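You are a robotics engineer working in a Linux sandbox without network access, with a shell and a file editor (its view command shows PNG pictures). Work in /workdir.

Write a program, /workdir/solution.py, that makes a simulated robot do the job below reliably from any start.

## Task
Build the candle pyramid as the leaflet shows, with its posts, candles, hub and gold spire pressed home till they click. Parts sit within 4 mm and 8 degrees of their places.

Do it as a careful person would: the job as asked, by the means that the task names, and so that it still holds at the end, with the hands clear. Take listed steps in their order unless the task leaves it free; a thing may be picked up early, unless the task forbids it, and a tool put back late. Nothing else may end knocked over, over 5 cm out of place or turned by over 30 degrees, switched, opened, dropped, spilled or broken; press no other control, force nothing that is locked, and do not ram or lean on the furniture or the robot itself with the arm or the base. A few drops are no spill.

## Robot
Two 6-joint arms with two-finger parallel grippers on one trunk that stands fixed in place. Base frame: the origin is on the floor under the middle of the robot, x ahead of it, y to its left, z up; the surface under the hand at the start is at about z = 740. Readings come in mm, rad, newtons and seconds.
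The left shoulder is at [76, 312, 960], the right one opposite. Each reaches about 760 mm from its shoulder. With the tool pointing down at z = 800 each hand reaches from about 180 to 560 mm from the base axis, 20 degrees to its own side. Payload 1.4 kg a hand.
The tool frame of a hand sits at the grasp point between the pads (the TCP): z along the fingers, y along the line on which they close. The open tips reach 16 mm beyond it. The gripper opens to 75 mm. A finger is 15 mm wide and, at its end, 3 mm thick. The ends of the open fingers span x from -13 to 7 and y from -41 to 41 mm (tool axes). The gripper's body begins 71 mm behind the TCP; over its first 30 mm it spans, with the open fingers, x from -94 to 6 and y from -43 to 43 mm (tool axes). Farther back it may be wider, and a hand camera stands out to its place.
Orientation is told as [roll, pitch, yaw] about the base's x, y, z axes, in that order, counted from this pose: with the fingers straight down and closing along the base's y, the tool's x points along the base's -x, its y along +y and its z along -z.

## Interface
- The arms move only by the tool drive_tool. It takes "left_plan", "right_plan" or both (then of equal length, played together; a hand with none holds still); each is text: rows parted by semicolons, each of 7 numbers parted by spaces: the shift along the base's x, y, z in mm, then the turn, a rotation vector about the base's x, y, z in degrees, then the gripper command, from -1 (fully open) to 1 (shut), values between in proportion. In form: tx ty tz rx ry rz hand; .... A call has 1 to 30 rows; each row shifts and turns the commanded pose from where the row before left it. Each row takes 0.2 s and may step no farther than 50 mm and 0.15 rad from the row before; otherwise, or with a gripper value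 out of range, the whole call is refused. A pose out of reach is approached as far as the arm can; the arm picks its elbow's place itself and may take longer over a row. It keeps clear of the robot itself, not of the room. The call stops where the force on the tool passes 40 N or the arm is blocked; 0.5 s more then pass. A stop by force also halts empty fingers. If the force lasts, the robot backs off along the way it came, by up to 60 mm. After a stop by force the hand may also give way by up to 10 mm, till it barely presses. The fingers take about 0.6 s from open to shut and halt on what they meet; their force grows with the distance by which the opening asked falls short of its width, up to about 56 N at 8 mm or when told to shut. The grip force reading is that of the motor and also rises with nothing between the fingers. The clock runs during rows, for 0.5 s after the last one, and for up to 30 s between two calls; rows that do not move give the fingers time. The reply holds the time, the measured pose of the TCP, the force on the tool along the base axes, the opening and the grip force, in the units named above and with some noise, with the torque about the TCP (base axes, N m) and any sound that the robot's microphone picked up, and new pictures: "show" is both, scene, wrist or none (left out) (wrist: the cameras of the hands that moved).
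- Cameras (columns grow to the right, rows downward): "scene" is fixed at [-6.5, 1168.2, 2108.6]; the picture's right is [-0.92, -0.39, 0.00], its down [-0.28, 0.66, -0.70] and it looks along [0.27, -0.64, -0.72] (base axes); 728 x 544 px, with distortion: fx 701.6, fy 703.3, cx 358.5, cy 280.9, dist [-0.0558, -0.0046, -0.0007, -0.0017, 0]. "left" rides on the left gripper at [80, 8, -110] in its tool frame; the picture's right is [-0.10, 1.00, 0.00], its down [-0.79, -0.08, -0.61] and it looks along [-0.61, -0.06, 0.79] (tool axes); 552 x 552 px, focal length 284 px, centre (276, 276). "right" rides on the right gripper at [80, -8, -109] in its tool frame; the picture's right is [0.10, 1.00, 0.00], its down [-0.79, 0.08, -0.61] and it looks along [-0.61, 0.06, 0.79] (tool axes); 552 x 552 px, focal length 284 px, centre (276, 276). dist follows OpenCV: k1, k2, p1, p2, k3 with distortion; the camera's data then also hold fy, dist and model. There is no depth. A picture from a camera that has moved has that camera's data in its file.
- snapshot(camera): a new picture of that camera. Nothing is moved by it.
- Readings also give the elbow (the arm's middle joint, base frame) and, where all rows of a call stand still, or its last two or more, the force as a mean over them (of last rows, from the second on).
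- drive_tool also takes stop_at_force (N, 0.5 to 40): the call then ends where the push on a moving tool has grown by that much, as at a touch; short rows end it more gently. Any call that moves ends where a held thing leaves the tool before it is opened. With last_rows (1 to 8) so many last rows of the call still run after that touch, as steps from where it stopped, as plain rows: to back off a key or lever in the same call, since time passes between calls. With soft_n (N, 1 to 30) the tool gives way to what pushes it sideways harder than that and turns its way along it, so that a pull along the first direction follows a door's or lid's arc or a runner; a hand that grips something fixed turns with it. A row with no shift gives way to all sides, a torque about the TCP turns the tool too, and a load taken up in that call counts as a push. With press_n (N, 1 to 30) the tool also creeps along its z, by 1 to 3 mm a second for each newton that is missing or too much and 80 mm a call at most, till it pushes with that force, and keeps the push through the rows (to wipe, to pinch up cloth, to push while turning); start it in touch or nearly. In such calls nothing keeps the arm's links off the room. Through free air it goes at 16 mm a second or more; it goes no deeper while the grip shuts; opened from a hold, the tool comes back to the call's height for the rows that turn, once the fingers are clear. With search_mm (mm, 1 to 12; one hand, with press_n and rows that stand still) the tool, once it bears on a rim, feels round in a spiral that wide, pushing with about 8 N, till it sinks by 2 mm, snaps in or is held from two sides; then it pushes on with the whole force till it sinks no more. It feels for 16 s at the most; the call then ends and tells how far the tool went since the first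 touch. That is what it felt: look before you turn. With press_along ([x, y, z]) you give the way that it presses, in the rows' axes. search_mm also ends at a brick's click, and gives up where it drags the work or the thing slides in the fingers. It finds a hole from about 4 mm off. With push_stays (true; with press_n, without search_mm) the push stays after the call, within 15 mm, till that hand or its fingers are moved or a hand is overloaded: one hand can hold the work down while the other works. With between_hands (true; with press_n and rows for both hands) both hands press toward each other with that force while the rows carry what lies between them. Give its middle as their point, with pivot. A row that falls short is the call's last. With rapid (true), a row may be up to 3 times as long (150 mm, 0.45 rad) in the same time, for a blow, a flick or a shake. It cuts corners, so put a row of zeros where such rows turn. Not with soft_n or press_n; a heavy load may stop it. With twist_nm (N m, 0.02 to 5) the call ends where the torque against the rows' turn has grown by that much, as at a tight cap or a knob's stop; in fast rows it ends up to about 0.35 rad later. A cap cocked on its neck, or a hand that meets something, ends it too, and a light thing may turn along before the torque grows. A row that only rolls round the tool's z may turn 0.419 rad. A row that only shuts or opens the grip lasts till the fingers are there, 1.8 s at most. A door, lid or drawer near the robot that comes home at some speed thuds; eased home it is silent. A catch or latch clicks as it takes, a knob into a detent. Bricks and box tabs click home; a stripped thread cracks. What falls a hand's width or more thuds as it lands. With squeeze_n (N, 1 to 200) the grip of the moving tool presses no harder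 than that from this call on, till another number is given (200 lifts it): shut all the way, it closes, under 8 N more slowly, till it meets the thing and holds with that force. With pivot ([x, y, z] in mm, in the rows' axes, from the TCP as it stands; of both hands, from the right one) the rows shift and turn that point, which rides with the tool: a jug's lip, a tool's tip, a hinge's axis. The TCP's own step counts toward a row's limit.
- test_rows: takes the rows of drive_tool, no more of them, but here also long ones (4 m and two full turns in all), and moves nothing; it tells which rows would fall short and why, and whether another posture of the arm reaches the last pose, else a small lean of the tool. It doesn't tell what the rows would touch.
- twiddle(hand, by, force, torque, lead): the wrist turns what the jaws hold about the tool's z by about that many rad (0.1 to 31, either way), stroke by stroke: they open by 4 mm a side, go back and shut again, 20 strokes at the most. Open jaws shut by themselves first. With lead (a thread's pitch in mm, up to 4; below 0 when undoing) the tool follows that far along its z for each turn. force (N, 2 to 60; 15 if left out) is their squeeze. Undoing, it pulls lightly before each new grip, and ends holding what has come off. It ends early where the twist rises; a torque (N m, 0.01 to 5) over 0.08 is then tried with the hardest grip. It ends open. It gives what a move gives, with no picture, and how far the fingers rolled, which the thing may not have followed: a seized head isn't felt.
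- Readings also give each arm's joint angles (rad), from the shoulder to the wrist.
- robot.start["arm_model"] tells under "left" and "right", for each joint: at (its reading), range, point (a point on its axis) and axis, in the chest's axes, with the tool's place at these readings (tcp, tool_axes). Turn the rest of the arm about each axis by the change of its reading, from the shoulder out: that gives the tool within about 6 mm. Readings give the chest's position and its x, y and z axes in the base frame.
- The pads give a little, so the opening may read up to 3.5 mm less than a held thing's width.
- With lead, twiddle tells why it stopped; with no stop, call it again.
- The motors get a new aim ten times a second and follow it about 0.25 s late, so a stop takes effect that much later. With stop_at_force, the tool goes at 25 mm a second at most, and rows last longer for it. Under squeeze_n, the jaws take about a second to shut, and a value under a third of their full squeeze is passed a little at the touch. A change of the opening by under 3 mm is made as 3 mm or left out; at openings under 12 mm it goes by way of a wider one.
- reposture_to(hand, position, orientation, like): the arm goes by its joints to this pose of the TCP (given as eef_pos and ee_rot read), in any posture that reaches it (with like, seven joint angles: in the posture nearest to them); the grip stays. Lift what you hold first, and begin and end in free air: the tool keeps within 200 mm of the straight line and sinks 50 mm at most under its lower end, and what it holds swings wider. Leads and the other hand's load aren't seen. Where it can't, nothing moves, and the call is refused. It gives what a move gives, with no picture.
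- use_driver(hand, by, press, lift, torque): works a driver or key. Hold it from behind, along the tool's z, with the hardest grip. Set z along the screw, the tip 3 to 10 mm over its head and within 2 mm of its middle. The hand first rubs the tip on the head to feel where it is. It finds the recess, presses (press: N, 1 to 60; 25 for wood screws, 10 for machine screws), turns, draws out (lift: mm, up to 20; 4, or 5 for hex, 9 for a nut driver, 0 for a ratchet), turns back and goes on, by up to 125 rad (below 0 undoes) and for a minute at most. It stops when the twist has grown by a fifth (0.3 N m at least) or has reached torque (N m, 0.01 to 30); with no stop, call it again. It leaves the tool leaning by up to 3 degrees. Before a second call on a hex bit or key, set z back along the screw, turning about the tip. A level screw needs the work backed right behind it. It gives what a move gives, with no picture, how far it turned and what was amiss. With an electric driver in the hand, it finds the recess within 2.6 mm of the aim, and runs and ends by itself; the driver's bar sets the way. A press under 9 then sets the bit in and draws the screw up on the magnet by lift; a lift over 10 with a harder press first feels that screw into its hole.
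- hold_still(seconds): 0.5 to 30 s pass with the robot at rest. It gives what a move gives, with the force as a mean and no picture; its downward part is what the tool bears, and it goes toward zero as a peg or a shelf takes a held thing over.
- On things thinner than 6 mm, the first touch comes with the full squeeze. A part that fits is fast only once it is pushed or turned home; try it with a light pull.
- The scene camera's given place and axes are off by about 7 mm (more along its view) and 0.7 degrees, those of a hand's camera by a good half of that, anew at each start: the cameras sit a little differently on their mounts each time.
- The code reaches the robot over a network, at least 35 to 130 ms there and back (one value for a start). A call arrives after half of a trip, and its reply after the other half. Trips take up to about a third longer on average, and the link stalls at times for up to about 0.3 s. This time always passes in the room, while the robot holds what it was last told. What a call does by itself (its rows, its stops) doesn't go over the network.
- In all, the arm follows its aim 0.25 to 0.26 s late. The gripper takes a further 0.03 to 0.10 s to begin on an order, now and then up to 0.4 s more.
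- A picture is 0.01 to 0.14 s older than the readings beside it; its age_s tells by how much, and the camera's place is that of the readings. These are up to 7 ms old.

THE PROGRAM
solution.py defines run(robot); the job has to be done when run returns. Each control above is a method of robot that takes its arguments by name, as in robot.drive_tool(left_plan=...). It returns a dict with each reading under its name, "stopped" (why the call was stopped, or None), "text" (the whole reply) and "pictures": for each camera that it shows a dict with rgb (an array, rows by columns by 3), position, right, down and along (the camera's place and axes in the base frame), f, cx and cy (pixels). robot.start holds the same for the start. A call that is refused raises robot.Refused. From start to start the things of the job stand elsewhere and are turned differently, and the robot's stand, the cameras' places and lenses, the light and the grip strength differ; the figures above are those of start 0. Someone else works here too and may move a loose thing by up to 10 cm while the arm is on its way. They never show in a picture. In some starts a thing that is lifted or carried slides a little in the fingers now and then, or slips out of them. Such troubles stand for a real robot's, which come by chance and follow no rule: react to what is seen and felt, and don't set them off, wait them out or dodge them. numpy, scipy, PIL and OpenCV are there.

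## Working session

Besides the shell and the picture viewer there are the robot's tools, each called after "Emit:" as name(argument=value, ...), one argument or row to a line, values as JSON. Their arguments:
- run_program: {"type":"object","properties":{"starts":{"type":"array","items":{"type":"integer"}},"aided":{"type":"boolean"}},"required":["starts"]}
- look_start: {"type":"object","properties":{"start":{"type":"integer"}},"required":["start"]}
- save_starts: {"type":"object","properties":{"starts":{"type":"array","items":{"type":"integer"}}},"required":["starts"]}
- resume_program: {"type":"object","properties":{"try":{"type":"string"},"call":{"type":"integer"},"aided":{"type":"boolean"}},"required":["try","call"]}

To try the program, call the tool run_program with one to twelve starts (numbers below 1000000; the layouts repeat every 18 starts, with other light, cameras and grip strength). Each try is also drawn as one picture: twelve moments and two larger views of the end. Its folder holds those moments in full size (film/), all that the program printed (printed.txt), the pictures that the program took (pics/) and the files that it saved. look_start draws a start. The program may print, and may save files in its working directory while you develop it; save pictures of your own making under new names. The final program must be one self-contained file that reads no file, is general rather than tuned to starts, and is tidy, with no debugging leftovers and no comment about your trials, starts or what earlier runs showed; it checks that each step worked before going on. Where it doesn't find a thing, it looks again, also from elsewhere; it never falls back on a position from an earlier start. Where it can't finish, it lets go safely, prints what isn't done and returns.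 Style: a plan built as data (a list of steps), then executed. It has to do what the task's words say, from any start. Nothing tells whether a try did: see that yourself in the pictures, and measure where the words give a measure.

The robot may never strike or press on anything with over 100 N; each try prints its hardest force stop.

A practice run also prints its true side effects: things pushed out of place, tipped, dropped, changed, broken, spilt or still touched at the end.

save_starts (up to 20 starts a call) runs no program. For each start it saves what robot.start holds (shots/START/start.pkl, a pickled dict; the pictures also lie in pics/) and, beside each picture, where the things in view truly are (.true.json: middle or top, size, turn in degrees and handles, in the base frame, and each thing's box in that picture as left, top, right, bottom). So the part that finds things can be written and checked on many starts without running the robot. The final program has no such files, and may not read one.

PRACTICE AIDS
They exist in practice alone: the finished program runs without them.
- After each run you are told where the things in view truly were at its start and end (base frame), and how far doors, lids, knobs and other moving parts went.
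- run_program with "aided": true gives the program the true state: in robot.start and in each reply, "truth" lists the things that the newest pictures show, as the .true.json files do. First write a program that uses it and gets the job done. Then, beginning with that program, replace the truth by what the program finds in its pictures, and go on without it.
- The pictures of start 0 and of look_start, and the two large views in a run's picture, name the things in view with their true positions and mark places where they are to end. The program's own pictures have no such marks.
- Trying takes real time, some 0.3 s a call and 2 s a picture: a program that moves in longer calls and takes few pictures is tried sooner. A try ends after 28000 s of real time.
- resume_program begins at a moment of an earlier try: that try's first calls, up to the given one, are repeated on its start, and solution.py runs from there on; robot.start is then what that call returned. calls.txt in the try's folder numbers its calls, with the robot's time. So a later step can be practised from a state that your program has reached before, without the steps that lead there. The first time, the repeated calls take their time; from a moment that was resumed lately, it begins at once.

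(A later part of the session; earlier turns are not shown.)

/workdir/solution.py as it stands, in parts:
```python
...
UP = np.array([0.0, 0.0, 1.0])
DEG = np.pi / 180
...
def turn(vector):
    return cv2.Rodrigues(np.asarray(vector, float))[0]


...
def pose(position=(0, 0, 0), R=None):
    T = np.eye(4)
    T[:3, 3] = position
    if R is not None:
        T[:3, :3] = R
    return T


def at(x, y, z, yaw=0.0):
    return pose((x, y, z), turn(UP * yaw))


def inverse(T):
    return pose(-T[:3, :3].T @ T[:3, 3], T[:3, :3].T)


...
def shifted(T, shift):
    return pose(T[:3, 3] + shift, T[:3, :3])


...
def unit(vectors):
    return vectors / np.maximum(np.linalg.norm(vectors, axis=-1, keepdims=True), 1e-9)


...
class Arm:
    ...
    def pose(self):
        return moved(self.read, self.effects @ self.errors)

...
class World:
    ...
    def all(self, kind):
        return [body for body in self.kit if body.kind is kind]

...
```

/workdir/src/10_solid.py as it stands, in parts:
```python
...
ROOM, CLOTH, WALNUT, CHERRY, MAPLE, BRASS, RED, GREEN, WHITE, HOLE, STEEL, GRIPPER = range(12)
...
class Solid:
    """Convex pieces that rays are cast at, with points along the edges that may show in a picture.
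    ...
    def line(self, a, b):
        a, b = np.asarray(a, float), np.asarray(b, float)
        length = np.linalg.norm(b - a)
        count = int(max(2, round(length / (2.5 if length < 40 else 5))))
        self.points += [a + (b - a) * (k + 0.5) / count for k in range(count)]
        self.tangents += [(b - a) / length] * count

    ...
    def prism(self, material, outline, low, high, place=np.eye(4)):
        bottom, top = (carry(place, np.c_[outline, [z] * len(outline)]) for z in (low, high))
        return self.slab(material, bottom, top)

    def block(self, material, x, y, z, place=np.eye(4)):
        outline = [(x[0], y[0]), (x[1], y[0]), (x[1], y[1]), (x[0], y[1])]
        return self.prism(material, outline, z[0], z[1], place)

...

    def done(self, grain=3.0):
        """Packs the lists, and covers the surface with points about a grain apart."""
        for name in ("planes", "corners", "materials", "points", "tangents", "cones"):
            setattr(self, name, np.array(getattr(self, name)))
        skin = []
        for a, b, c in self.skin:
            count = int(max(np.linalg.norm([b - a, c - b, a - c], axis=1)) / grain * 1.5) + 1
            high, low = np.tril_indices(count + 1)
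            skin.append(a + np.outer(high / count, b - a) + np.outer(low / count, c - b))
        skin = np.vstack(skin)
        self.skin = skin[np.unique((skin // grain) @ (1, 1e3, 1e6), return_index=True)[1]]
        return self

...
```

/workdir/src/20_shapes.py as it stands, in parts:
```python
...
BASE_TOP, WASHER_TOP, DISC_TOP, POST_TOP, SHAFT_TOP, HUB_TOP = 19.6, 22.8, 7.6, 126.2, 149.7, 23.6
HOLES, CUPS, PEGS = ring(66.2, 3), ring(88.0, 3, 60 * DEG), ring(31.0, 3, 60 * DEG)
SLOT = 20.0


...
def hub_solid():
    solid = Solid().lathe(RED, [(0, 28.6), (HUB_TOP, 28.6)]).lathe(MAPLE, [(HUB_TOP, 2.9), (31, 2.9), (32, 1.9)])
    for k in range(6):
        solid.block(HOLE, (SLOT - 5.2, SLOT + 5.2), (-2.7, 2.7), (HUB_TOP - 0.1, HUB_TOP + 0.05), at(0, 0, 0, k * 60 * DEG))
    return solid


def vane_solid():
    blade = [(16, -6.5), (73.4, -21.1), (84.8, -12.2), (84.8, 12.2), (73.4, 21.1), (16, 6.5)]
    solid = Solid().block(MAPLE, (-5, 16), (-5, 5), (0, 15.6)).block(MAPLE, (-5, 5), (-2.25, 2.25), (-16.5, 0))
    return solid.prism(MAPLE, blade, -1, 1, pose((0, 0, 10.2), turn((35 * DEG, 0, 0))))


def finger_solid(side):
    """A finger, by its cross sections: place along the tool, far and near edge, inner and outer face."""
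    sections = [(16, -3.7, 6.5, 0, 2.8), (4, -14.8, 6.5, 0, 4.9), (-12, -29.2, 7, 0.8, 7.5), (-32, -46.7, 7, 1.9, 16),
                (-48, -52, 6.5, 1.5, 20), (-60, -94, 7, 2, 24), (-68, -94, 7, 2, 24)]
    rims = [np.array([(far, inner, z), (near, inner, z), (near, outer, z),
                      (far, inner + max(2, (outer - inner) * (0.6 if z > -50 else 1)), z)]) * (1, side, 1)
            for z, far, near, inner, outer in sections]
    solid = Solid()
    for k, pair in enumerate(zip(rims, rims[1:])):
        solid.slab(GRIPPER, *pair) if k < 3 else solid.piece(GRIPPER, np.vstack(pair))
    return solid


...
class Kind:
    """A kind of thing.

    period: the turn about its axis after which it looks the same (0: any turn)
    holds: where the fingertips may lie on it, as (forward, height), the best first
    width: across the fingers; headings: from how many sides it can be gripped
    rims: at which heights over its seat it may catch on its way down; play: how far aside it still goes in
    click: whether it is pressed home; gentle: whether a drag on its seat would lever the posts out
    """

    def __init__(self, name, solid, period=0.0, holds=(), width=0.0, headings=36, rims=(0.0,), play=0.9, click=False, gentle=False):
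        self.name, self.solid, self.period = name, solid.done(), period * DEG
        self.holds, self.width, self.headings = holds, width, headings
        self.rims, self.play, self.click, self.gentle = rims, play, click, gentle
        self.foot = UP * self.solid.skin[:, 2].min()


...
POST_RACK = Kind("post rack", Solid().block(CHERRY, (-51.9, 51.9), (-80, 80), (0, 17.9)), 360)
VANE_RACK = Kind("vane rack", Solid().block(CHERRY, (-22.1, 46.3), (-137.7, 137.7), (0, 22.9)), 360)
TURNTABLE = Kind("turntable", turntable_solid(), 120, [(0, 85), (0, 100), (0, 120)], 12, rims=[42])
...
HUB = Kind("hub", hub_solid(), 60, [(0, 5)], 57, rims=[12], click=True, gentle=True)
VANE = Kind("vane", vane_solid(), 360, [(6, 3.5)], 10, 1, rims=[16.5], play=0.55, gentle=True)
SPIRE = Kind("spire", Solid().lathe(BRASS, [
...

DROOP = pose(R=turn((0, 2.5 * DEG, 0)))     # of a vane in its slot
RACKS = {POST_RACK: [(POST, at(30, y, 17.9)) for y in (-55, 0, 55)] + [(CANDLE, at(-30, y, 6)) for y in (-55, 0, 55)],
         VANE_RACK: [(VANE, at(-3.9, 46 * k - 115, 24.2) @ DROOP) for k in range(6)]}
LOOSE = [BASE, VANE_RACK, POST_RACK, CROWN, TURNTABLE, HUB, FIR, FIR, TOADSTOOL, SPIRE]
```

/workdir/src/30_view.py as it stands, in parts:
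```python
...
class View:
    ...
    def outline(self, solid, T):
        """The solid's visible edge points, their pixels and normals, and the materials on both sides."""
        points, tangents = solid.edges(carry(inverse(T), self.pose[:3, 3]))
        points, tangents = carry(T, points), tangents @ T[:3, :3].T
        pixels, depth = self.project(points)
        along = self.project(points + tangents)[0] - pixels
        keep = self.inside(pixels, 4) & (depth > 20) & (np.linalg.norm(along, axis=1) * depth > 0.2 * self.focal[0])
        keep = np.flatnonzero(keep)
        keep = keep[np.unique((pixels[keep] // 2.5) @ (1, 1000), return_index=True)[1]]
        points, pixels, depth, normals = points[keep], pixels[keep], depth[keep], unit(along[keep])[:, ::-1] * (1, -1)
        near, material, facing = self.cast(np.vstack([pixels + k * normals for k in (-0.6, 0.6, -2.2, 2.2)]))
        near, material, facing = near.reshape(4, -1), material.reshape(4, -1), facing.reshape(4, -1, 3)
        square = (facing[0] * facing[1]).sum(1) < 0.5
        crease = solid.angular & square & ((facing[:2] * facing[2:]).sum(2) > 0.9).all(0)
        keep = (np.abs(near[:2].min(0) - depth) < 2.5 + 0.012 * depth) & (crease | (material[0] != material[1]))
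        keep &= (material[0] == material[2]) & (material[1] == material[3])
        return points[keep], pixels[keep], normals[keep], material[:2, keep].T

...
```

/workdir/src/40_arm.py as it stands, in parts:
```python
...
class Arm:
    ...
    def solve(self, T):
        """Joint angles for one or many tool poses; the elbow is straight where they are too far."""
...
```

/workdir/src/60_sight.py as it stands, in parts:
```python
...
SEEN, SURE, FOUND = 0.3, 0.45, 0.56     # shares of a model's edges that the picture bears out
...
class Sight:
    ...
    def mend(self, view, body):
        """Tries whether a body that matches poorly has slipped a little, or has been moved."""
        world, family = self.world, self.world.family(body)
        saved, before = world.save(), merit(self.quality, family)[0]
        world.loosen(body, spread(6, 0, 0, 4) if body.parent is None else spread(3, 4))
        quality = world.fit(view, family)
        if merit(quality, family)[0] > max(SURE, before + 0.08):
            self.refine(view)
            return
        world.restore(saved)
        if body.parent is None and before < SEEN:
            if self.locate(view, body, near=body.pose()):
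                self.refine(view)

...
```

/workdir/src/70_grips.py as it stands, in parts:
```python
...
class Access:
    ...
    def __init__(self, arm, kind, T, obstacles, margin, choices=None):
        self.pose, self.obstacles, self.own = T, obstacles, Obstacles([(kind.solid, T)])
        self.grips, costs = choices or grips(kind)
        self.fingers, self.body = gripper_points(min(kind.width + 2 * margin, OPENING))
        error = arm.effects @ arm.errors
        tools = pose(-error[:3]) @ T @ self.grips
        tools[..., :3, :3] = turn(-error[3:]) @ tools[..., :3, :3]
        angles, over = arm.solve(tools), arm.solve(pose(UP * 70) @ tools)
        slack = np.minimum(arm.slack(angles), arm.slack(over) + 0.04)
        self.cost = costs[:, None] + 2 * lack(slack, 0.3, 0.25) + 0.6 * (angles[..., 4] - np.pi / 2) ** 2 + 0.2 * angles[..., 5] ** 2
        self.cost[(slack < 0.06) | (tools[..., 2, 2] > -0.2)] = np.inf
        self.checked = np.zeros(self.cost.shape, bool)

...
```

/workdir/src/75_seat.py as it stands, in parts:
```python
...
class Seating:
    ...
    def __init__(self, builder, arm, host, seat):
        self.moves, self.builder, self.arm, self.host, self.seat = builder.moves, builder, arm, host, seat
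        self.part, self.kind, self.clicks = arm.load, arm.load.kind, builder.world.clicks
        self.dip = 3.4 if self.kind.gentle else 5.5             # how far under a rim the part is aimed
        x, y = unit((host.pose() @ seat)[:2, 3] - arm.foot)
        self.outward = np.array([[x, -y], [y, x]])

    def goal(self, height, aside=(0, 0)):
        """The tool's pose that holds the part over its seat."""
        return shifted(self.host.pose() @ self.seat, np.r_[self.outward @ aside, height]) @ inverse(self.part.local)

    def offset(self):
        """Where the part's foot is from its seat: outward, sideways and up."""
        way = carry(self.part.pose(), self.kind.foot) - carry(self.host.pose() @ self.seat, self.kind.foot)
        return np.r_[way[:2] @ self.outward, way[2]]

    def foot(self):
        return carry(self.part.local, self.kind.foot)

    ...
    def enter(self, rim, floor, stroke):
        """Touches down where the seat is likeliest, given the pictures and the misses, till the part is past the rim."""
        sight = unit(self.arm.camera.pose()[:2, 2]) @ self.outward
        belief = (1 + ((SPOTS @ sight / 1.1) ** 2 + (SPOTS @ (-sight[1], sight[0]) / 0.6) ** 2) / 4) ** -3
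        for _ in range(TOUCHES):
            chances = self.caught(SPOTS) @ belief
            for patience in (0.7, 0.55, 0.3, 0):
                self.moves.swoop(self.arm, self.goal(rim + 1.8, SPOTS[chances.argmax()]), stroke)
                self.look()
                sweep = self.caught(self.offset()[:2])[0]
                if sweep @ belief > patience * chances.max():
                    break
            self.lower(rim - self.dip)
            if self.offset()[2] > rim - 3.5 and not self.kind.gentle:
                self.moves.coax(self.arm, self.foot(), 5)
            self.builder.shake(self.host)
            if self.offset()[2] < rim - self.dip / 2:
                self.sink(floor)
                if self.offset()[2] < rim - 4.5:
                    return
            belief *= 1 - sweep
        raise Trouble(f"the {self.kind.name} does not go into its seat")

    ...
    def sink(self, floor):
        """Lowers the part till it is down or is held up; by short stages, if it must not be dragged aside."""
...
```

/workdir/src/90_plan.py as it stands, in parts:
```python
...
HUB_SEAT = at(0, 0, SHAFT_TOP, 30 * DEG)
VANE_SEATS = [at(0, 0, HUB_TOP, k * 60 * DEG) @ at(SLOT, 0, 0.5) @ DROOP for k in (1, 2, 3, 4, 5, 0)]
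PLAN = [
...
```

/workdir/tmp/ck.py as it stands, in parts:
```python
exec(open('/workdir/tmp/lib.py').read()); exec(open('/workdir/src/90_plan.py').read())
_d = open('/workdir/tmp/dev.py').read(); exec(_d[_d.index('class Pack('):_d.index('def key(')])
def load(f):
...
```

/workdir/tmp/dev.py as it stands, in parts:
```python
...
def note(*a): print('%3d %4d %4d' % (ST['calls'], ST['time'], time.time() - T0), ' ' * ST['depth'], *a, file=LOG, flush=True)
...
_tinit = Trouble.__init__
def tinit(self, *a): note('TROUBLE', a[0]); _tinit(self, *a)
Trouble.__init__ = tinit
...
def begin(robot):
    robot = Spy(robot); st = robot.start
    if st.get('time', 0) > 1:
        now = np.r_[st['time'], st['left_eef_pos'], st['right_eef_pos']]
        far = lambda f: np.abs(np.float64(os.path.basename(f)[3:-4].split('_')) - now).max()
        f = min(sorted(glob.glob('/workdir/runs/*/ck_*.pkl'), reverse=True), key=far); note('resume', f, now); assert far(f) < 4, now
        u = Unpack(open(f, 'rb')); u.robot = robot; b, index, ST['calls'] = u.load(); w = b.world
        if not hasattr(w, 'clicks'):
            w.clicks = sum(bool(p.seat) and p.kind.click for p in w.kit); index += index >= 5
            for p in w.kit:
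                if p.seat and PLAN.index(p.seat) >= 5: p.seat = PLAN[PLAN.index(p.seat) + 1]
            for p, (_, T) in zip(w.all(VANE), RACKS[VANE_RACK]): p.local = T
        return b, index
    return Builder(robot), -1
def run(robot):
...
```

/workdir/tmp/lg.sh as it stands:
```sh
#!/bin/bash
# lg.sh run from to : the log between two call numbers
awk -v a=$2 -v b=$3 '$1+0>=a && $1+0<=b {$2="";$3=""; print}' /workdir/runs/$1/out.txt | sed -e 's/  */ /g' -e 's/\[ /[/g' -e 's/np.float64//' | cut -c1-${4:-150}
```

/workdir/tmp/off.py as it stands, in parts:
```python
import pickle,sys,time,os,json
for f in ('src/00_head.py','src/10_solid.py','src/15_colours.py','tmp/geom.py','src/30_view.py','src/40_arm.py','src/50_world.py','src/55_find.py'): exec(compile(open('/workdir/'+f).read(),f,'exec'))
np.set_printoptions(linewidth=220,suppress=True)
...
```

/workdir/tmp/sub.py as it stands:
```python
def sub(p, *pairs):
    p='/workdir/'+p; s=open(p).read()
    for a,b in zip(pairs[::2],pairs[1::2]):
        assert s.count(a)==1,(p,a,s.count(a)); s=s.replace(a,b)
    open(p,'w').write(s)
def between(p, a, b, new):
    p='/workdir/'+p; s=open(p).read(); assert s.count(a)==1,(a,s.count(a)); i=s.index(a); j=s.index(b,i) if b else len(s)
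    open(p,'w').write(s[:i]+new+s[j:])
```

View /workdir/tmp/a.png

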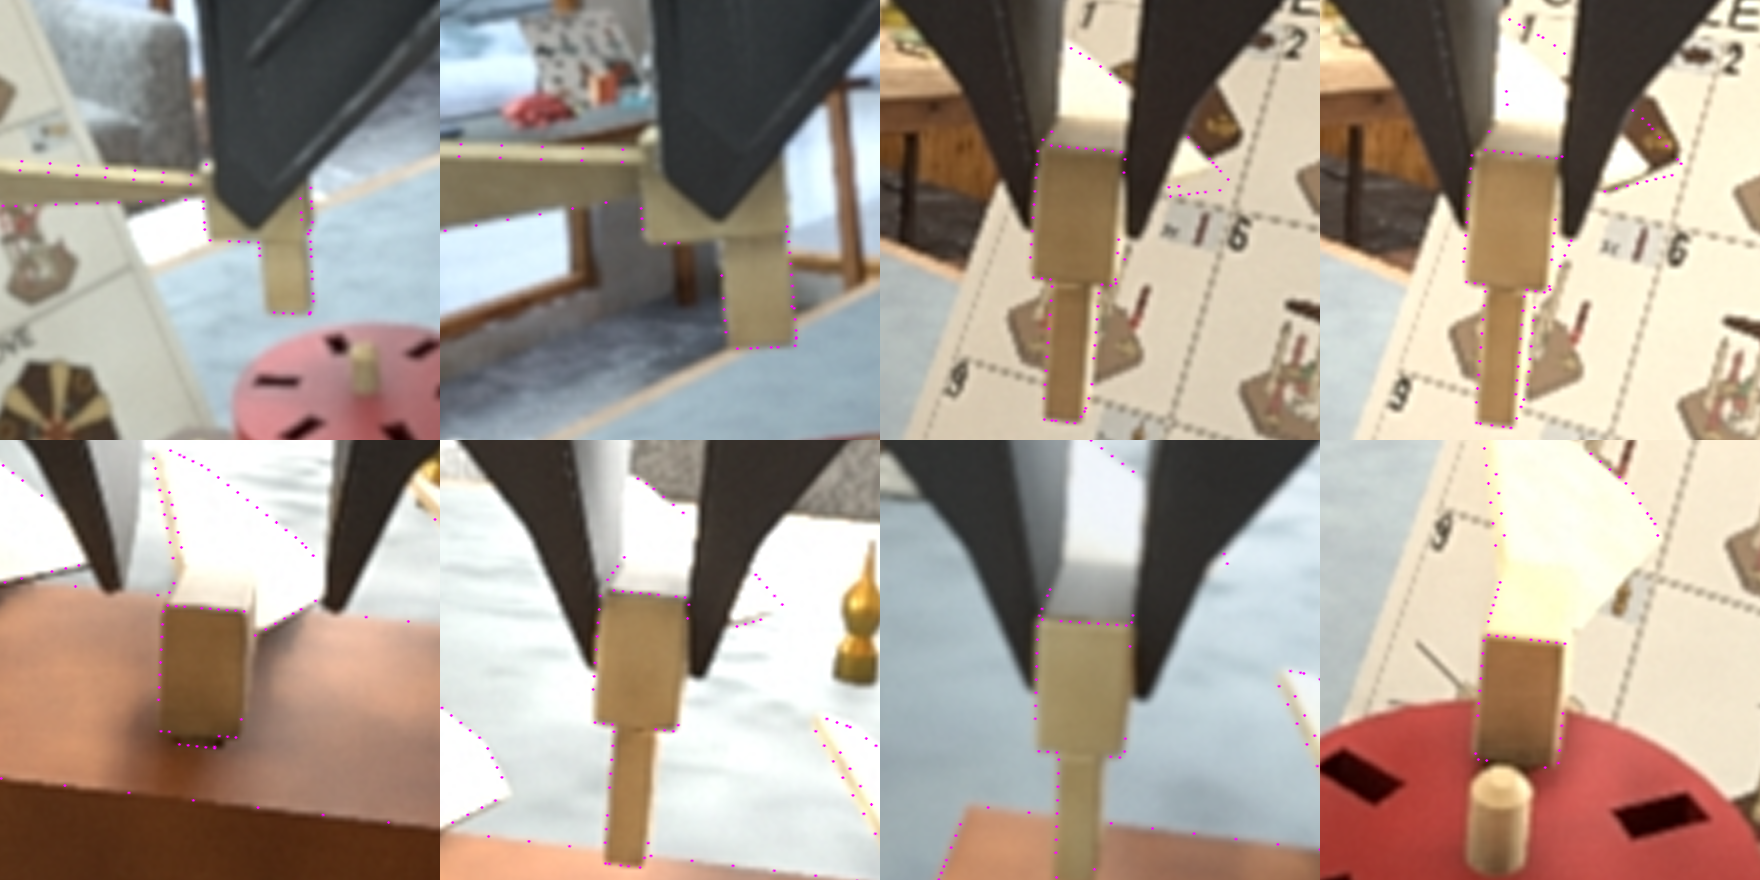

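```bash
cd /workdir && cat > /tmp/e.py <<'EOF'
exec(open('/workdir/tmp/sub.py').read())
between('src/20_shapes.py', 'def vane_solid():', 'def finger_solid', '''def vane_solid():
    blade = [(16, -6.1), (74.5, -21), (85.7, -12), (85.7, 12), (74.5, 21), (16, 6.1)]
    solid = Solid(angular=True).block(MAPLE, (-5, 16.4), (-4.9, 4.9), (0, 15.3)).block(MAPLE, (-5, 5), (-2.2, 2.2), (-16.5, 0))
    return solid.prism(MAPLE, blade, -1, 1, pose((0, 0, 9.8), turn((34 * DEG, 0, 0))))


def vane_rack_solid():
    solid = Solid(angular=True).block(CHERRY, (-18.1, 49.7), (-137.7, 137.7), (0, RACK_TOP))
    for y in RACK_SLOTS:
        solid.slot(at(0, y, RACK_TOP))
    return solid


''')
sub('src/20_shapes.py', "SLOT = 20.0\n", "SLOT, RACK_TOP, RACK_SLOTS = 20.0, 23.6, 46 * (np.arange(6) - 2.5)\n",
    "        solid.block(HOLE, (SLOT - 5.2, SLOT + 5.2), (-2.7, 2.7), (HUB_TOP - 0.1, HUB_TOP + 0.05), at(0, 0, 0, k * 60 * DEG))\n",
    "        solid.slot(at(0, 0, HUB_TOP, k * 60 * DEG) @ at(SLOT, 0, 0))\n",
    'Kind("vane rack", Solid().block(CHERRY, (-22.1, 46.3), (-137.7, 137.7), (0, 22.9)), 360)', 'Kind("vane rack", vane_rack_solid(), 360)',
    "DROOP = pose(R=turn((0, 2.5 * DEG, 0)))     # of a vane in its slot", "IN_SLOT = pose((0, 0, 1), turn((0, 2 * DEG, 0)))      # a vane stands a little proud of its slot, and droops",
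    "[(VANE, at(-3.9, 46 * k - 115, 24.2) @ DROOP) for k in range(6)]", "[(VANE, at(0, y, RACK_TOP) @ IN_SLOT) for y in RACK_SLOTS]",
    "rims=[16.5], play=0.55, gentle=True)", "rims=[15.5], play=0.55, lean=5, gentle=True)",
    "rims=(0.0,), play=0.9, click=False, gentle=False):", "rims=(0.0,), play=0.9, lean=0.0,\n                 click=False, gentle=False):",
    "self.rims, self.play, self.click, self.gentle = rims, play, click, gentle", "self.rims, self.play, self.lean, self.click, self.gentle = rims, play, lean * DEG, click, gentle",
    "    click: whether it is pressed home;", "    lean: by how much it is tipped forward, so that one edge of its foot goes in first\n    click: whether it is pressed home;")
sub('src/10_solid.py', "    def done(self", '''    def slot(self, place):
        return self.block(HOLE, (-5.2, 5.2), (-2.65, 2.65), (-0.1, 0.05), place)

    def done(self''')
sub('src/90_plan.py', "at(SLOT, 0, 0.5) @ DROOP", "at(SLOT, 0, 0) @ IN_SLOT")
sub('src/30_view.py', '''        square = (facing[0] * facing[1]).sum(1) < 0.5
        crease = solid.angular & square & ((facing[:2] * facing[2:]).sum(2) > 0.9).all(0)
        keep = (np.abs(near[:2].min(0) - depth) < 2.5 + 0.012 * depth) & (crease | (material[0] != material[1]))
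        keep &= (material[0] == material[2]) & (material[1] == material[3])
''', '''        shows, plain = material[0] != material[1], material[:2] == material[2:]
        if solid.angular:
            shows |= (facing[0] * facing[1]).sum(1) < 0.5
            plain &= (facing[:2] * facing[2:]).sum(2) > 0.7
        keep = shows & plain.all(0) & (np.abs(near[:2].min(0) - depth) < 2.5 + 0.012 * depth)
''')
sub('src/60_sight.py', "max(SURE, before + 0.08)", "max(FOUND, before + 0.1)")
sub('src/75_seat.py', '''        self.dip = 3.4 if self.kind.gentle else 5.5             # how far under a rim the part is aimed
        x, y = unit((host.pose() @ seat)[:2, 3] - arm.foot)
''', '''        self.dip = 4.0 if self.kind.gentle else 5.5             # how far under a rim the part is aimed
        T = host.pose() @ seat
        x, y = unit(T[:2, 0] if self.kind.lean else T[:2, 3] - arm.foot)
''', '''        return shifted(self.host.pose() @ self.seat, np.r_[self.outward @ aside, height]) @ inverse(self.part.local)
''', '''        T = shifted(self.host.pose() @ self.seat, np.r_[self.outward @ aside, height])
        return self.tipped(T, self.kind.lean)

    def tipped(self, T, angle):
        """The tool's pose when the part has the pose T and is then tipped about its foot."""
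        return T @ pose(self.kind.foot, turn((0, angle, 0))) @ pose(-self.kind.foot) @ inverse(self.part.local)
''', '''            if self.offset()[2] < rim - self.dip / 2:
                self.sink(floor)
''', '''            if self.offset()[2] < rim - self.dip / 2:
                if self.kind.lean:
                    self.moves.line(self.arm, self.tipped(shifted(self.part.pose(), -UP * 3), -self.kind.lean), stride=3, free=False)
                self.sink(floor)
''')
sub('tmp/dev.py', '''            for p, (_, T) in zip(w.all(VANE), RACKS[VANE_RACK]): p.local = T
''', '''            for p, (_, T) in zip(w.all(VANE), RACKS[VANE_RACK]): p.local = T
            rack = w.all(VANE_RACK)[0]; rack.local = rack.local @ at(-4, 0, 0)
''', "def tinit(self, *a): note('TROUBLE', a[0]); _tinit(self, *a)", '''class Abort(Exception): pass
def tinit(self, *a):
    note('TROUBLE', a[0]); _tinit(self, *a); ST['troubles'] = ST.get('troubles', 0) + 1
    if ST['troubles'] > MAX_TROUBLES: raise Abort
MAX_TROUBLES = 99''')
EOF
python /tmp/e.py && cat > mk.sh <<'EOF'
#!/bin/bash
# mk.sh N [extra] : development build that does N steps
cd /workdir; cat src/*.py tmp/dev.py > solution.py; echo "STEPS = ${1:-99}" >> solution.py; echo "$2" >> solution.py; python -m py_compile solution.py; rm -rf __pycache__
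EOF
grep -n "DROOP\|3\.9\|-36\|36 \*" tmp/mock.py tmp/ck.py; ./mk.sh 3 "MAX_TROUBLES = 0; TOUCHES = 7"; cat tmp/mock.py
```

```text
tmp/mock.py:30:    c = np.mean([t['centre'] for t in tr('fan vane')], 0); y = tr('fan vane')[0]['yaw']; put(VANE_RACK, *(c[:2] - 36 * np.array([np.cos(y * DEG), np.sin(y * DEG)])), y)
# smoke test of the whole plan with perfect sight and no contact: mock.py start
import sys, json, pickle, os
os.makedirs('/tmp/mock', exist_ok=True); os.chdir('/tmp/mock')
exec(compile(open('/workdir/solution.py').read(), 'solution.py', 'exec'))
from scipy.spatial.transform import Rotation as Rot
k = int(sys.argv[1]); st = pickle.load(open(f'/workdir/shots/{k}/start.pkl', 'rb'))
things = [t for t in json.load(open(f'/workdir/shots/{k}/pics/000_scene.true.json'))['things']]
tr = lambda n: [t for t in things if t['name'] == n]
class Fake:
    Refused = type('Refused', (Exception,), {})
    def __init__(s):
        s.start = st; s.t = 0; s.arms = {n: Arm(n, st) for n in HANDS}; s.cmd = {n: a.forward(a.command)[0] for n, a in s.arms.items()}; s.r = dict(st)
    def drive_tool(s, **kw):
        n = 'left' if 'left_plan' in kw else 'right'; rows = np.array([[float(x) for x in r.split()] for r in kw[n + '_plan'].split(';')]); assert len(rows) <= 30
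        for r in rows:
            assert np.linalg.norm(r[:3]) <= 50 and np.linalg.norm(r[3:6]) * DEG <= .15 and abs(r[6]) <= 1, r
            s.cmd[n] = moved(s.cmd[n], np.r_[r[:3], r[3:6] * DEG])
        T = s.cmd[n]; s.t += .2 * len(rows) + .5; gap = (1 - r[6]) / 2 * 75
        if gap < 1: gap = min(B.world.kit, key=lambda b: np.linalg.norm(carry(b.pose(), b.solid.skin) - T[:3, 3], axis=1).min() + 99 * (not b.kind.width)).kind.width if not B.world.arms[n].load else B.world.arms[n].load.kind.width
        s.r.update({'time': s.t, n + '_eef_pos': T[:3, 3], n + '_ee_rot': Rot.from_matrix(T[:3, :3] @ np.diag([-1., 1, -1])).as_euler('xyz'), n + '_finger_gap': gap, 'text': '', 'stopped': None})
        return dict(s.r)
def place(w):
    def put(kind, x, y, yaw=0, i=0): w.put(w.all(kind)[i], None, at(x, y, TABLE, yaw * DEG), np.zeros(6))
    t = tr('pyramid base')[0]; put(BASE, *t['centre'][:2], t['yaw'] + 90)
    t = tr('turntable')[0]; put(TURNTABLE, *t['centre'][:2], t['yaw'] + 90)
    for i, c in enumerate(([t['centre'] for t in tr('little fir')] + [(330, 300), (300, 230)])[:2]): put(FIR, *c[:2], 0, i)
    put(TOADSTOOL, *([t['centre'] for t in tr('little toadstool')] + [(400, 150)])[0][:2])
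    t = tr('crown plate')[0]; put(CROWN, *t['centre'][:2], t['yaw'] + 90)
    c = np.mean([t['centre'] for t in tr('turned post') + tr('red candle')], 0); put(POST_RACK, *c[:2], tr('turned post')[0]['yaw'] + 90)
    c = np.mean([t['centre'] for t in tr('fan vane')], 0); y = tr('fan vane')[0]['yaw']; put(VANE_RACK, *(c[:2] - 36 * np.array([np.cos(y * DEG), np.sin(y * DEG)])), y)
    put(HUB, 540, -450); put(SPIRE, 620, -420)
def fake_look(self, arm, *needed): note('look', arm.name); self.spun = None; self.quality = {b: (.8, 100) for b in self.world.parts}
Sight.look = fake_look; Sight.calibrate = lambda s, a: None
def fake_push(self, arm, force, point): self.world.clicks += force > 10
Moves.push = fake_push; Moves.coax = lambda s, arm, p, d: s.line(arm, shifted(arm.pose(), -UP * min(d, 1.5)), free=False)
_init = Builder.__init__
def init(self, robot):
    global B; _init(self, robot); B = self; place(self.world)
Builder.__init__ = init; checkpoint = lambda b, i: None
run(Fake()); print(k, 'calls', ST['calls'], 'time', ST['time'], 'real', time.time() - T0)
```

Emit:
resume_program(
  try="017_start3",
  call=376,
)

```text
start 3: the program ran to its end; ended at 887 s after 132 calls; force stops 0; side effects: none; picture: runs/024_start3/film.png
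truly, at the start (base frame, mm): pyramid base middle [458.0, -18.0, 772.0], turned -89.0 degrees; turntable middle [550.0, 150.0, 821.0], turned -90.0 degrees; little fir middle [363.0, 290.0, 767.0], turned -83.0 degrees; little fir middle [278.0, 149.0, 767.0], turned -90.0 degrees; little toadstool middle [395.0, 187.0, 760.0], turned -107.0 degrees; crown plate middle [616.0, -296.0, 745.0], turned -120.0 degrees; fan vane middle [383.0, -267.0, 766.0], turned 0.0 degrees; fan vane middle [383.0, -313.0, 766.0], turned 0.0 degrees; fan vane middle [383.0, -359.0, 766.0], turned 0.0 degrees; fan vane middle [383.0, -405.0, 766.0], turned 0.0 degrees; fan vane middle [383.0, -451.0, 766.0], turned 0.0 degrees; fan vane middle [383.0, -497.0, 766.0], turned 0.0 degrees; turned post middle [517.0, 361.0, 821.0], turned -83.0 degrees; red candle middle [457.0, 354.0, 781.0], turned -83.0 degrees; turned post middle [523.0, 306.0, 821.0], turned -83.0 degrees; red candle middle [464.0, 299.0, 781.0], turned -83.0 degrees
truly, at the end (base frame, mm): pyramid base middle [458.0, -18.0, 772.0], turned -89.0 degrees; turntable middle [458.0, -18.0, 844.0], turned -55.0 degrees; little fir middle [456.0, 13.0, 798.0], turned -154.0 degrees; little fir middle [486.0, -31.0, 798.0], turned -1.0 degrees; little toadstool middle [433.0, -36.0, 792.0], turned -58.0 degrees; crown plate middle [475.0, -17.0, 890.0], turned -89.0 degrees; fan vane middle [518.0, -13.0, 939.0], turned 5.0 degrees; fan vane middle [384.0, -313.0, 766.0], turned 0.0 degrees; fan vane middle [384.0, -359.0, 766.0], turned 0.0 degrees; fan vane middle [492.0, -67.0, 939.0], turned -55.0 degrees; fan vane middle [482.0, 37.0, 939.0], turned 67.0 degrees; fan vane middle [385.0, -497.0, 766.0], turned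 0.0 degrees; turned post middle [426.0, -76.0, 824.0], turned -115.0 degrees; red candle middle [501.0, 59.0, 797.0], turned -139.0 degrees; turned post middle [524.0, -17.0, 824.0], turned -158.0 degrees; red candle middle [370.0, -20.0, 797.0], turned -126.0 degrees
```

```bash
cd /workdir; tmp/lg.sh 024_start3 398 600 170 | grep -v "best_spin 0"
```

```text
398 look right hub 0.83/167 base 0.80/33
398 pick right vane <-1.4 0.0 19.5 p44 h0>
398 reach right vane <-1.4 0.0 19.5 p44 h0> 24.00
399 travel right <337.8 -407.2 829.3 p42 h0> [2.02 -1.47 1.35] q3 2.66
400 mend vane ((0.4447321634185712), 49) <338.4 -407.3 764.7 p1 h0>
400 look right vane 0.44/49 base 0.79/27
401 line <337.7 -407.1 798.3 p42 h0> err [-1.02 -0.83 -2.7 ] F [1. -0.3 1. ]
402 look right vane 0.50/46 base 0.67/22
403 line <337.7 -407.0 784.3 p42 h0> err [-1.28 0.92 -2.31] F [0.3 0.3 0.8]
405 grip 0.00 gap 9.1 F [-0.48 -0.6 1.18]
406 line <336.4 -406.3 819.8 p41 h0> err [1.43 -1.12 1.76] F [-1.2 1.3 -0.3]
407 look right vane 0.64/35 base 0.78/31 hand [10.6 -0.01 14.73]
407 seating
408 travel right <468.3 -3.0 995.2 p36 h54> [-1.88 -0.07 -3.22] q3 1.14
409 look right vane 0.70/38 hub 0.87/158 base 0.90/14 OFF [-1.41 1.97 35.29] tilt 7.5 hand [10.79 -0.02 14.86]
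409 enter 15.50 -1 11
411 look right vane 0.69/36 hub 0.87/143 base 0.89/21 OFF [-1.61 -0.75 20.76] tilt 6.5 hand [10.91 0.01 14.81]
413 look right vane 0.67/35 hub 0.87/152 base 0.90/20 OFF [-1.23 0.38 20.5 ] tilt 6.8 hand [10.96 0.02 14.79]
414 line <467.2 -3.3 967.3 p35 h54> err [0.3 0.17 -0.48] F [0. 0.1 0.2] OFF [-0.91 0.23 11.02] tilt 6.7
415 line <465.7 -5.6 963.8 p41 h54> err [0. -0.16 2. ] F [1.9 0.4 -0.2] OFF [-0.97 0.04 10.02] tilt 1.6
415 sink -1
416 line <465.7 -5.8 961.3 p41 h54> err [0.05 0.18 1.19] F [0.6 -0.1 1. ] OFF [-0.73 0.23 6.71] tilt 1.6
417 line <465.6 -5.8 958.0 p41 h54> err [-0.3 -0.11 2.21] F [0.3 -0.1 0.7] OFF [-1.24 0.46 4.41] tilt 1.6
418 line <465.5 -5.7 955.7 p41 h54> err [-0.09 -0.04 2.07] F [-0.1 -0.5 -0.4] OFF [-0.98 0.46 1.99] tilt 1.5
419 line <465.4 -5.7 954.8 p41 h54> err [-0.02 -0.01 2.28] F [0.2 -0.3 0.4] OFF [-0.99 0.47 1.28] tilt 1.5
419 bottom_out
419 let_go right hub
420 push 0.0 F [1.3 0.9 0.2] gap 9.0 OFF [-0.8 0.61 2.27] tilt 1.3
421 grip 16.50 gap 16.0 F [0.66 0.35 -0.15]
422 line <465.2 -5.4 1003.0 p41 h54> err [0.49 0.42 2.02] F [-2. -0.2 -0.4]
423 look right vane 0.80/55
423 misfit 2.19 aside 1.07 high 0.3 deg, clicks 7
424 CHECKPOINT before step 15 call 424 real 232 s
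424 === STEP 15 fit the vane
424 fit fit the vane
424 misfit 508.82 aside -172.48 high 115.1 deg, clicks 7
424 aim fit the vane
424 turn_rotor 1.27 0.21
424 stroke_plan (1.21 right <-4.6 0.0 20.3 p56 h0> vane vane -1.26)
424 stroke right <-4.6 0.0 20.3 p56 h0> vane vane -1.26
424 reach right vane <-4.6 0.0 20.3 p56 h0> 18.00
425 travel right <465.6 -7.0 1002.9 p53 h55> [0.25 -0.04 2.93] q3 1.64
426 look right vane 0.72/56
427 line <465.8 -7.7 971.8 p54 h55> err [0.52 -0.35 1.5 ] F [0.1 0. 1.6]
428 look right vane 0.57/46
429 line <465.8 -7.7 957.7 p54 h55> err [0.1 -0.67 0.22] F [0.4 -0.9 -0.2]
431 line <470.6 -25.6 957.9 p54 h-16> err [0.44 -0.53 0.38] F [0.6 1.9 0.2]
432 line <471.0 -26.1 1003.3 p54 h-16> err [0.5 -0.49 0.23] F [-1.1 1.1 -1.2]
433 look right vane 0.59/60
433 pick right vane <0.6 0.0 20.2 p37 h0>
433 reach right vane <0.6 0.0 20.2 p37 h0> 24.00
434 travel right <340.5 -268.9 829.5 p34 h0> [2.53 -0.14 1.69] q3 2.62
435 mend vane ((0.4452951687426887), 49) <339.2 -269.5 764.4 p2 h0>
435 look right vane 0.45/49 base 0.80/77
436 line <340.5 -269.4 798.5 p34 h0> err [-1.24 -0.6 -3.14] F [0.6 0.3 0.4]
437 mend vane ((0.4420433225093637), 48) <338.9 -269.6 764.4 p2 h0>
437 look right vane 0.44/48 base 0.71/65
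438 line <340.2 -269.5 784.6 p34 h0> err [-0.93 -0.1 -1.23] F [-0.5 -0.3 1.6]
439 grip 0.00 gap 9.1 F [0.38 -0.16 1.3 ]
440 line <339.5 -269.4 820.7 p34 h0> err [3.13 0.02 1.5 ] F [0. -0.6 -1. ]
441 look right vane 0.62/39 base 0.80/75 hand [11.56 0.05 15.53]
441 seating
442 travel right <471.1 -1.0 996.1 p28 h52> [-0.76 -0.73 6.08] q3 0.83
443 look right vane 0.78/38 hub 0.88/141 base 0.89/18 OFF [0.16 -0.58 45.47] tilt 5.1 hand [11.71 -0.01 15.44]
443 enter 15.50 -1 11
445 look right vane 0.68/38 hub 0.85/128 base 0.90/29 OFF [-3.17 -0.02 16.58] tilt 7.8 hand [11.93 -0.04 15.42]
447 look right vane 0.75/39 hub 0.86/131 base 0.90/26 OFF [-2.2 0.21 17.13] tilt 7.4 hand [12.02 -0.01 15.36]
448 line <470.0 -1.7 968.0 p28 h53> err [0.53 0.67 4.5 ] F [2.1 1.2 2.8] OFF [-0.92 0. 15.93] tilt 6.7
450 look right vane 0.78/40 hub 0.86/124 base 0.88/28 OFF [-1.11 0.26 16.35] tilt 7.3 hand [12.07 0.03 15.3 ]
451 line <470.2 -0.8 968.0 p28 h53> err [0.31 0.22 0.36] F [2.1 0.8 0.1] OFF [-0.66 0.16 11.84] tilt 7.1
452 line <468.7 -3.0 965.7 p33 h53> err [-0.3 -0.21 0.11] F [2.1 1. 0.2] OFF [-1.03 0.32 8.95] tilt 2.2
452 sink -1
453 line <468.4 -3.3 961.3 p33 h52> err [1.27 -0.22 2.3 ] F [1.5 1.6 1.3] OFF [-0.36 -0.81 6.74] tilt 2.1
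454 line <469.2 -4.0 959.1 p33 h52> err [-0.15 0.19 1.13] F [1.4 1.3 0.1] OFF [-1.04 -0.58 3.38] tilt 2.2
455 line <469.1 -3.8 955.9 p33 h52> err [0.37 0.07 3.47] F [1.6 1.7 -0.6] OFF [-0.6 -0.83 2.46] tilt 2.0
455 bottom_out
455 let_go right hub
456 push 0.0 F [-0.1 -1.1 -0.5] gap 9.0 OFF [-0.76 -0.95 2.18] tilt 2.1
457 grip 16.50 gap 16.0 F [-0.76 0.05 -0.33]
458 line <469.5 -3.7 1004.2 p33 h52> err [-0.37 -0.24 4.21] F [-2.4 -1.4 -1.2]
459 look right vane 0.82/54 base 0.85/12
459 misfit 1.59 aside 1.41 high 0.5 deg, clicks 7
460 CHECKPOINT before step 16 call 460 real 399 s
460 === STEP 16 fit the vane
460 fit fit the vane
460 misfit 510.06 aside -172.48 high 113.3 deg, clicks 7
460 aim fit the vane
460 turn_rotor 0.39 0.21
460 stroke_plan (1.50 right <-1.4 0.0 22.0 p44 h0> vane vane -1.05)
460 stroke right <-1.4 0.0 22.0 p44 h0> vane vane -1.05
460 reach right vane <-1.4 0.0 22.0 p44 h0> 18.00
461 travel right <468.5 -4.7 1004.5 p41 h53> [0.96 -0.88 2.28] q3 1.29
462 look right vane 0.84/48
463 line <468.5 -5.0 973.6 p41 h53> err [0.11 0.56 -1.32] F [-1.2 -1.7 -0.3]
464 look right vane 0.78/46 base 0.90/10
465 line <468.3 -5.0 959.6 p42 h53> err [-0.37 0.61 0.91] F [0.3 0.2 1.3]
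466 line <476.2 -22.7 960.5 p42 h-5> err [1.38 -1.83 0.57] F [1.5 1.5 0.6]
467 line <477.6 -24.6 1006.1 p42 h-6> err [0.16 -0.09 1.46] F [-1.3 -2.1 -1.4]
468 look right vane 0.62/65
468 stroke_plan (1.71 right <-1.4 0.0 22.0 p44 h0> vane vane -0.22)
468 stroke right <-1.4 0.0 22.0 p44 h0> vane vane -0.22
468 reach right vane <-1.4 0.0 22.0 p44 h0> 18.00
469 travel right <476.9 -19.4 1004.6 p41 h6> [0.36 -1.35 0.53] q3 1.24
470 look right vane 0.58/45
471 line <476.7 -19.2 973.7 p41 h6> err [1.12 0.77 2.1 ] F [-0.2 0.2 0.2]
472 look right vane 0.57/51
473 line <476.7 -19.0 959.8 p41 h6> err [-0.19 -0.53 0.66] F [1.5 0.3 0.4]
474 line <476.3 -24.0 960.4 p41 h-6> err [1.13 -1.15 -0.6 ] F [2.4 2.1 1. ]
475 line <477.4 -25.1 1004.8 p42 h-6> err [-0.06 -0.58 2.7 ] F [-1.9 -2. -1.9]
476 look right vane 0.61/65
476 pick right vane <-1.4 0.0 19.5 p44 h0>
476 reach right vane <-1.4 0.0 19.5 p44 h0> 24.00
477 travel right <337.6 -453.6 829.4 p41 h0> [0.56 -1.2 -1.78] q3 2.56
478 look right vane 0.53/45
479 line <337.7 -453.5 798.5 p41 h0> err [-0.01 0.56 -1.58] F [-0.1 -0.9 0.9]
480 look right vane 0.56/47
481 line <337.8 -453.3 784.5 p41 h0> err [-0.15 -0.1 -0.61] F [0.1 -0.1 1.5]
482 grip 0.00 gap 9.0 F [-0.28 0.36 1.44]
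483 line <337.7 -453.8 821.5 p41 h0> err [3.31 -1.11 1.31] F [0.7 -0.1 -1.6]
484 look right vane 0.64/35 hand [12.22 -0.19 15.05]
484 seating
485 travel right <468.0 -1.3 996.2 p36 h63> [-1.3 0.19 -7.52] q3 1.06
486 look right vane 0.83/36 hub 0.85/118 base 0.89/12 OFF [-1.34 1.21 31.26] tilt 8.7 hand [12.4 -0.14 15.02]
486 enter 15.50 -1 11
488 look right vane 0.80/35 hub 0.84/103 base 0.90/18 OFF [-2.08 -2.02 17.44] tilt 6.8 hand [12.54 -0.15 14.87]
490 look right vane 0.83/35 hub 0.85/108 base 0.90/16 OFF [-1.7 -0.95 19.13] tilt 6.4 hand [12.62 -0.16 14.75]
492 look right vane 0.80/36 hub 0.86/112 base 0.89/17 OFF [-1.22 -0.18 19.14] tilt 6.5 hand [12.68 -0.1 14.63]
493 line <467.0 -1.4 968.2 p36 h61> err [2.23 2.25 4.63] F [0.5 0.5 4.8] OFF [2.24 -1.38 16.09] tilt 5.8
495 look right vane 0.74/31 hub 0.86/104 base 0.90/21 OFF [-0.17 0.22 13.72] tilt 7.1 hand [12.7 -0.07 14.53]
496 line <466.6 -0.9 968.3 p35 h61> err [0.06 0.31 1.79] F [0.1 0.6 0.5] OFF [0.2 0.31 13.28] tilt 7.0
497 line <465.3 -3.4 967.2 p40 h61> err [-0.06 0.75 3.38] F [1.6 0.5 0.2] OFF [0.91 0.45 13.66] tilt 1.8
497 sink -1
498 line <465.2 -2.7 966.1 p41 h61> err [0.03 -0.48 1.29] F [2.2 1.2 -0.9] OFF [0.59 0.26 10.46] tilt 1.7
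499 line <465.4 -2.9 962.9 p41 h61> err [0.02 0.23 2.49] F [-0.4 -0.5 0.1] OFF [1.23 0.43 8.45] tilt 1.6
500 line <465.3 -2.9 960.9 p41 h61> err [0.41 0.29 2.89] F [0.1 0.1 1.4] OFF [1.35 0.19 6.84] tilt 1.6
501 line <465.5 -3.0 959.3 p41 h61> err [0.46 0.1 2.8 ] F [0.4 -0.6 1. ] OFF [1.2 -0.17 5.14] tilt 1.6
502 line <465.8 -3.2 957.6 p41 h61> err [0.11 0.47 3.58] F [0.2 0.6 1.3] OFF [1.45 -0.11 4.22] tilt 1.4
502 bottom_out
503 push 3 F [0.6 -0.4 2.3] gap 8.8 OFF [0.73 -0.19 1.04] tilt 1.6
503 let_go right hub
504 push 0.0 F [0.6 0.6 -0.2] gap 8.8 OFF [1.69 -0.45 2.2 ] tilt 1.3
505 grip 16.30 gap 15.9 F [0.3 0.52 0.14]
506 line <466.4 -2.8 1004.2 p41 h61> err [-0.16 -0.26 -0. ] F [-0.7 -1. -1.2]
507 look right vane 0.81/59
507 misfit 1.08 aside 0.30 high 2.2 deg, clicks 7
508 CHECKPOINT before step 17 call 508 real 640 s
```

View /workdir/runs/024_start3/film.png

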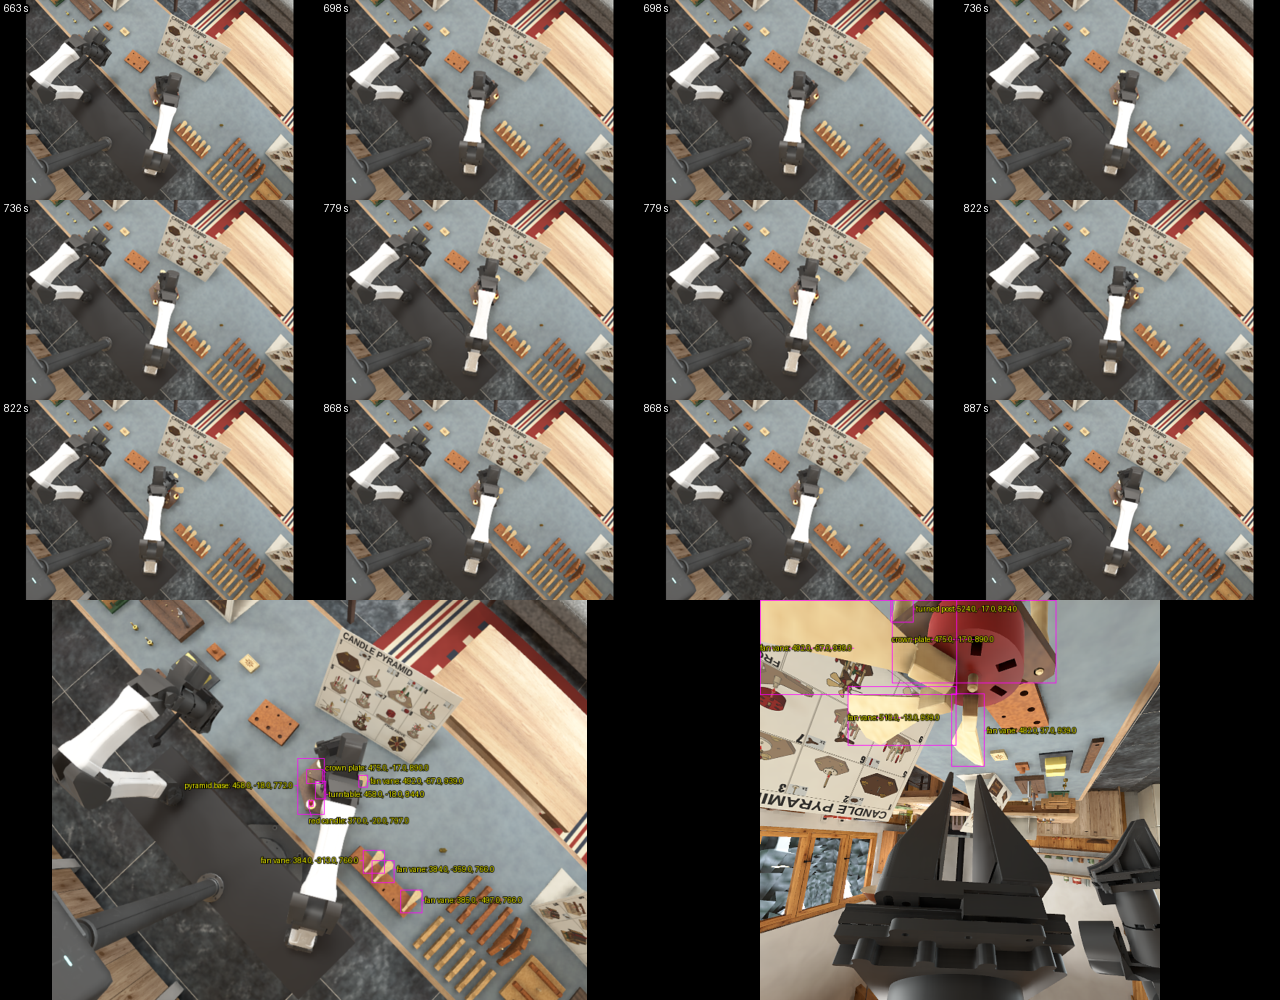

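```bash
cd /workdir && cat > /tmp/e.py <<'EOF'
exec(open('/workdir/tmp/sub.py').read())
sub('src/70_grips.py', "arm.solve(pose(UP * 70) @ tools)", "arm.solve(pose(UP * 70) @ tools @ pose(R=turn((0, kind.lean, 0))))")
EOF
python /tmp/e.py; ./mk.sh 9 "MAX_TROUBLES = 1; TOUCHES = 8"; tail -5 runs/024_start3/calls.txt | cut -c1-200
```

```text
504 883.1 s drive_tool
505 884.2 s drive_tool
506 886.0 s drive_tool
507 886.1 s snapshot
508 887.2 s drive_tool
```

Emit:
resume_program(
  try="024_start3",
  call=508,
)

```text
start 3: the program ran to its end; ended at 1296 s after 237 calls; force stops 0; side effects: none; picture: runs/025_start3/film.png
truly, at the start (base frame, mm): pyramid base middle [458.0, -18.0, 772.0], turned -89.0 degrees; turntable middle [550.0, 150.0, 821.0], turned -90.0 degrees; little fir middle [363.0, 290.0, 767.0], turned -83.0 degrees; little fir middle [278.0, 149.0, 767.0], turned -90.0 degrees; little toadstool middle [395.0, 187.0, 760.0], turned -107.0 degrees; crown plate middle [616.0, -296.0, 745.0], turned -120.0 degrees; fan vane middle [383.0, -267.0, 766.0], turned 0.0 degrees; fan vane middle [383.0, -313.0, 766.0], turned 0.0 degrees; fan vane middle [383.0, -359.0, 766.0], turned 0.0 degrees; fan vane middle [383.0, -405.0, 766.0], turned 0.0 degrees; fan vane middle [383.0, -451.0, 766.0], turned 0.0 degrees; fan vane middle [383.0, -497.0, 766.0], turned 0.0 degrees; turned post middle [517.0, 361.0, 821.0], turned -83.0 degrees; red candle middle [457.0, 354.0, 781.0], turned -83.0 degrees; turned post middle [523.0, 306.0, 821.0], turned -83.0 degrees; red candle middle [464.0, 299.0, 781.0], turned -83.0 degrees
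truly, at the end (base frame, mm): pyramid base middle [458.0, -18.0, 772.0], turned -89.0 degrees; turntable middle [458.0, -18.0, 844.0], turned -92.0 degrees; little fir middle [475.0, 8.0, 798.0], turned 169.0 degrees; little fir middle [473.0, -46.0, 798.0], turned -38.0 degrees; little toadstool middle [428.0, -17.0, 791.0], turned -94.0 degrees; crown plate middle [475.0, -17.0, 890.0], turned -89.0 degrees; fan vane middle [509.0, -50.0, 939.0], turned -32.0 degrees; fan vane middle [408.0, 14.0, 939.0], turned 148.0 degrees; fan vane middle [461.0, 42.0, 939.0], turned 88.0 degrees; fan vane middle [456.0, -78.0, 939.0], turned -92.0 degrees; fan vane middle [512.0, 9.0, 939.0], turned 28.0 degrees; fan vane middle [406.0, -47.0, 939.0], turned -151.0 degrees; turned post middle [426.0, -76.0, 824.0], turned -115.0 degrees; red candle middle [501.0, 59.0, 797.0], turned -139.0 degrees; turned post middle [524.0, -17.0, 824.0], turned -158.0 degrees; red candle middle [370.0, -20.0, 797.0], turned -126.0 degrees
fit the vane: the vane is not home
```

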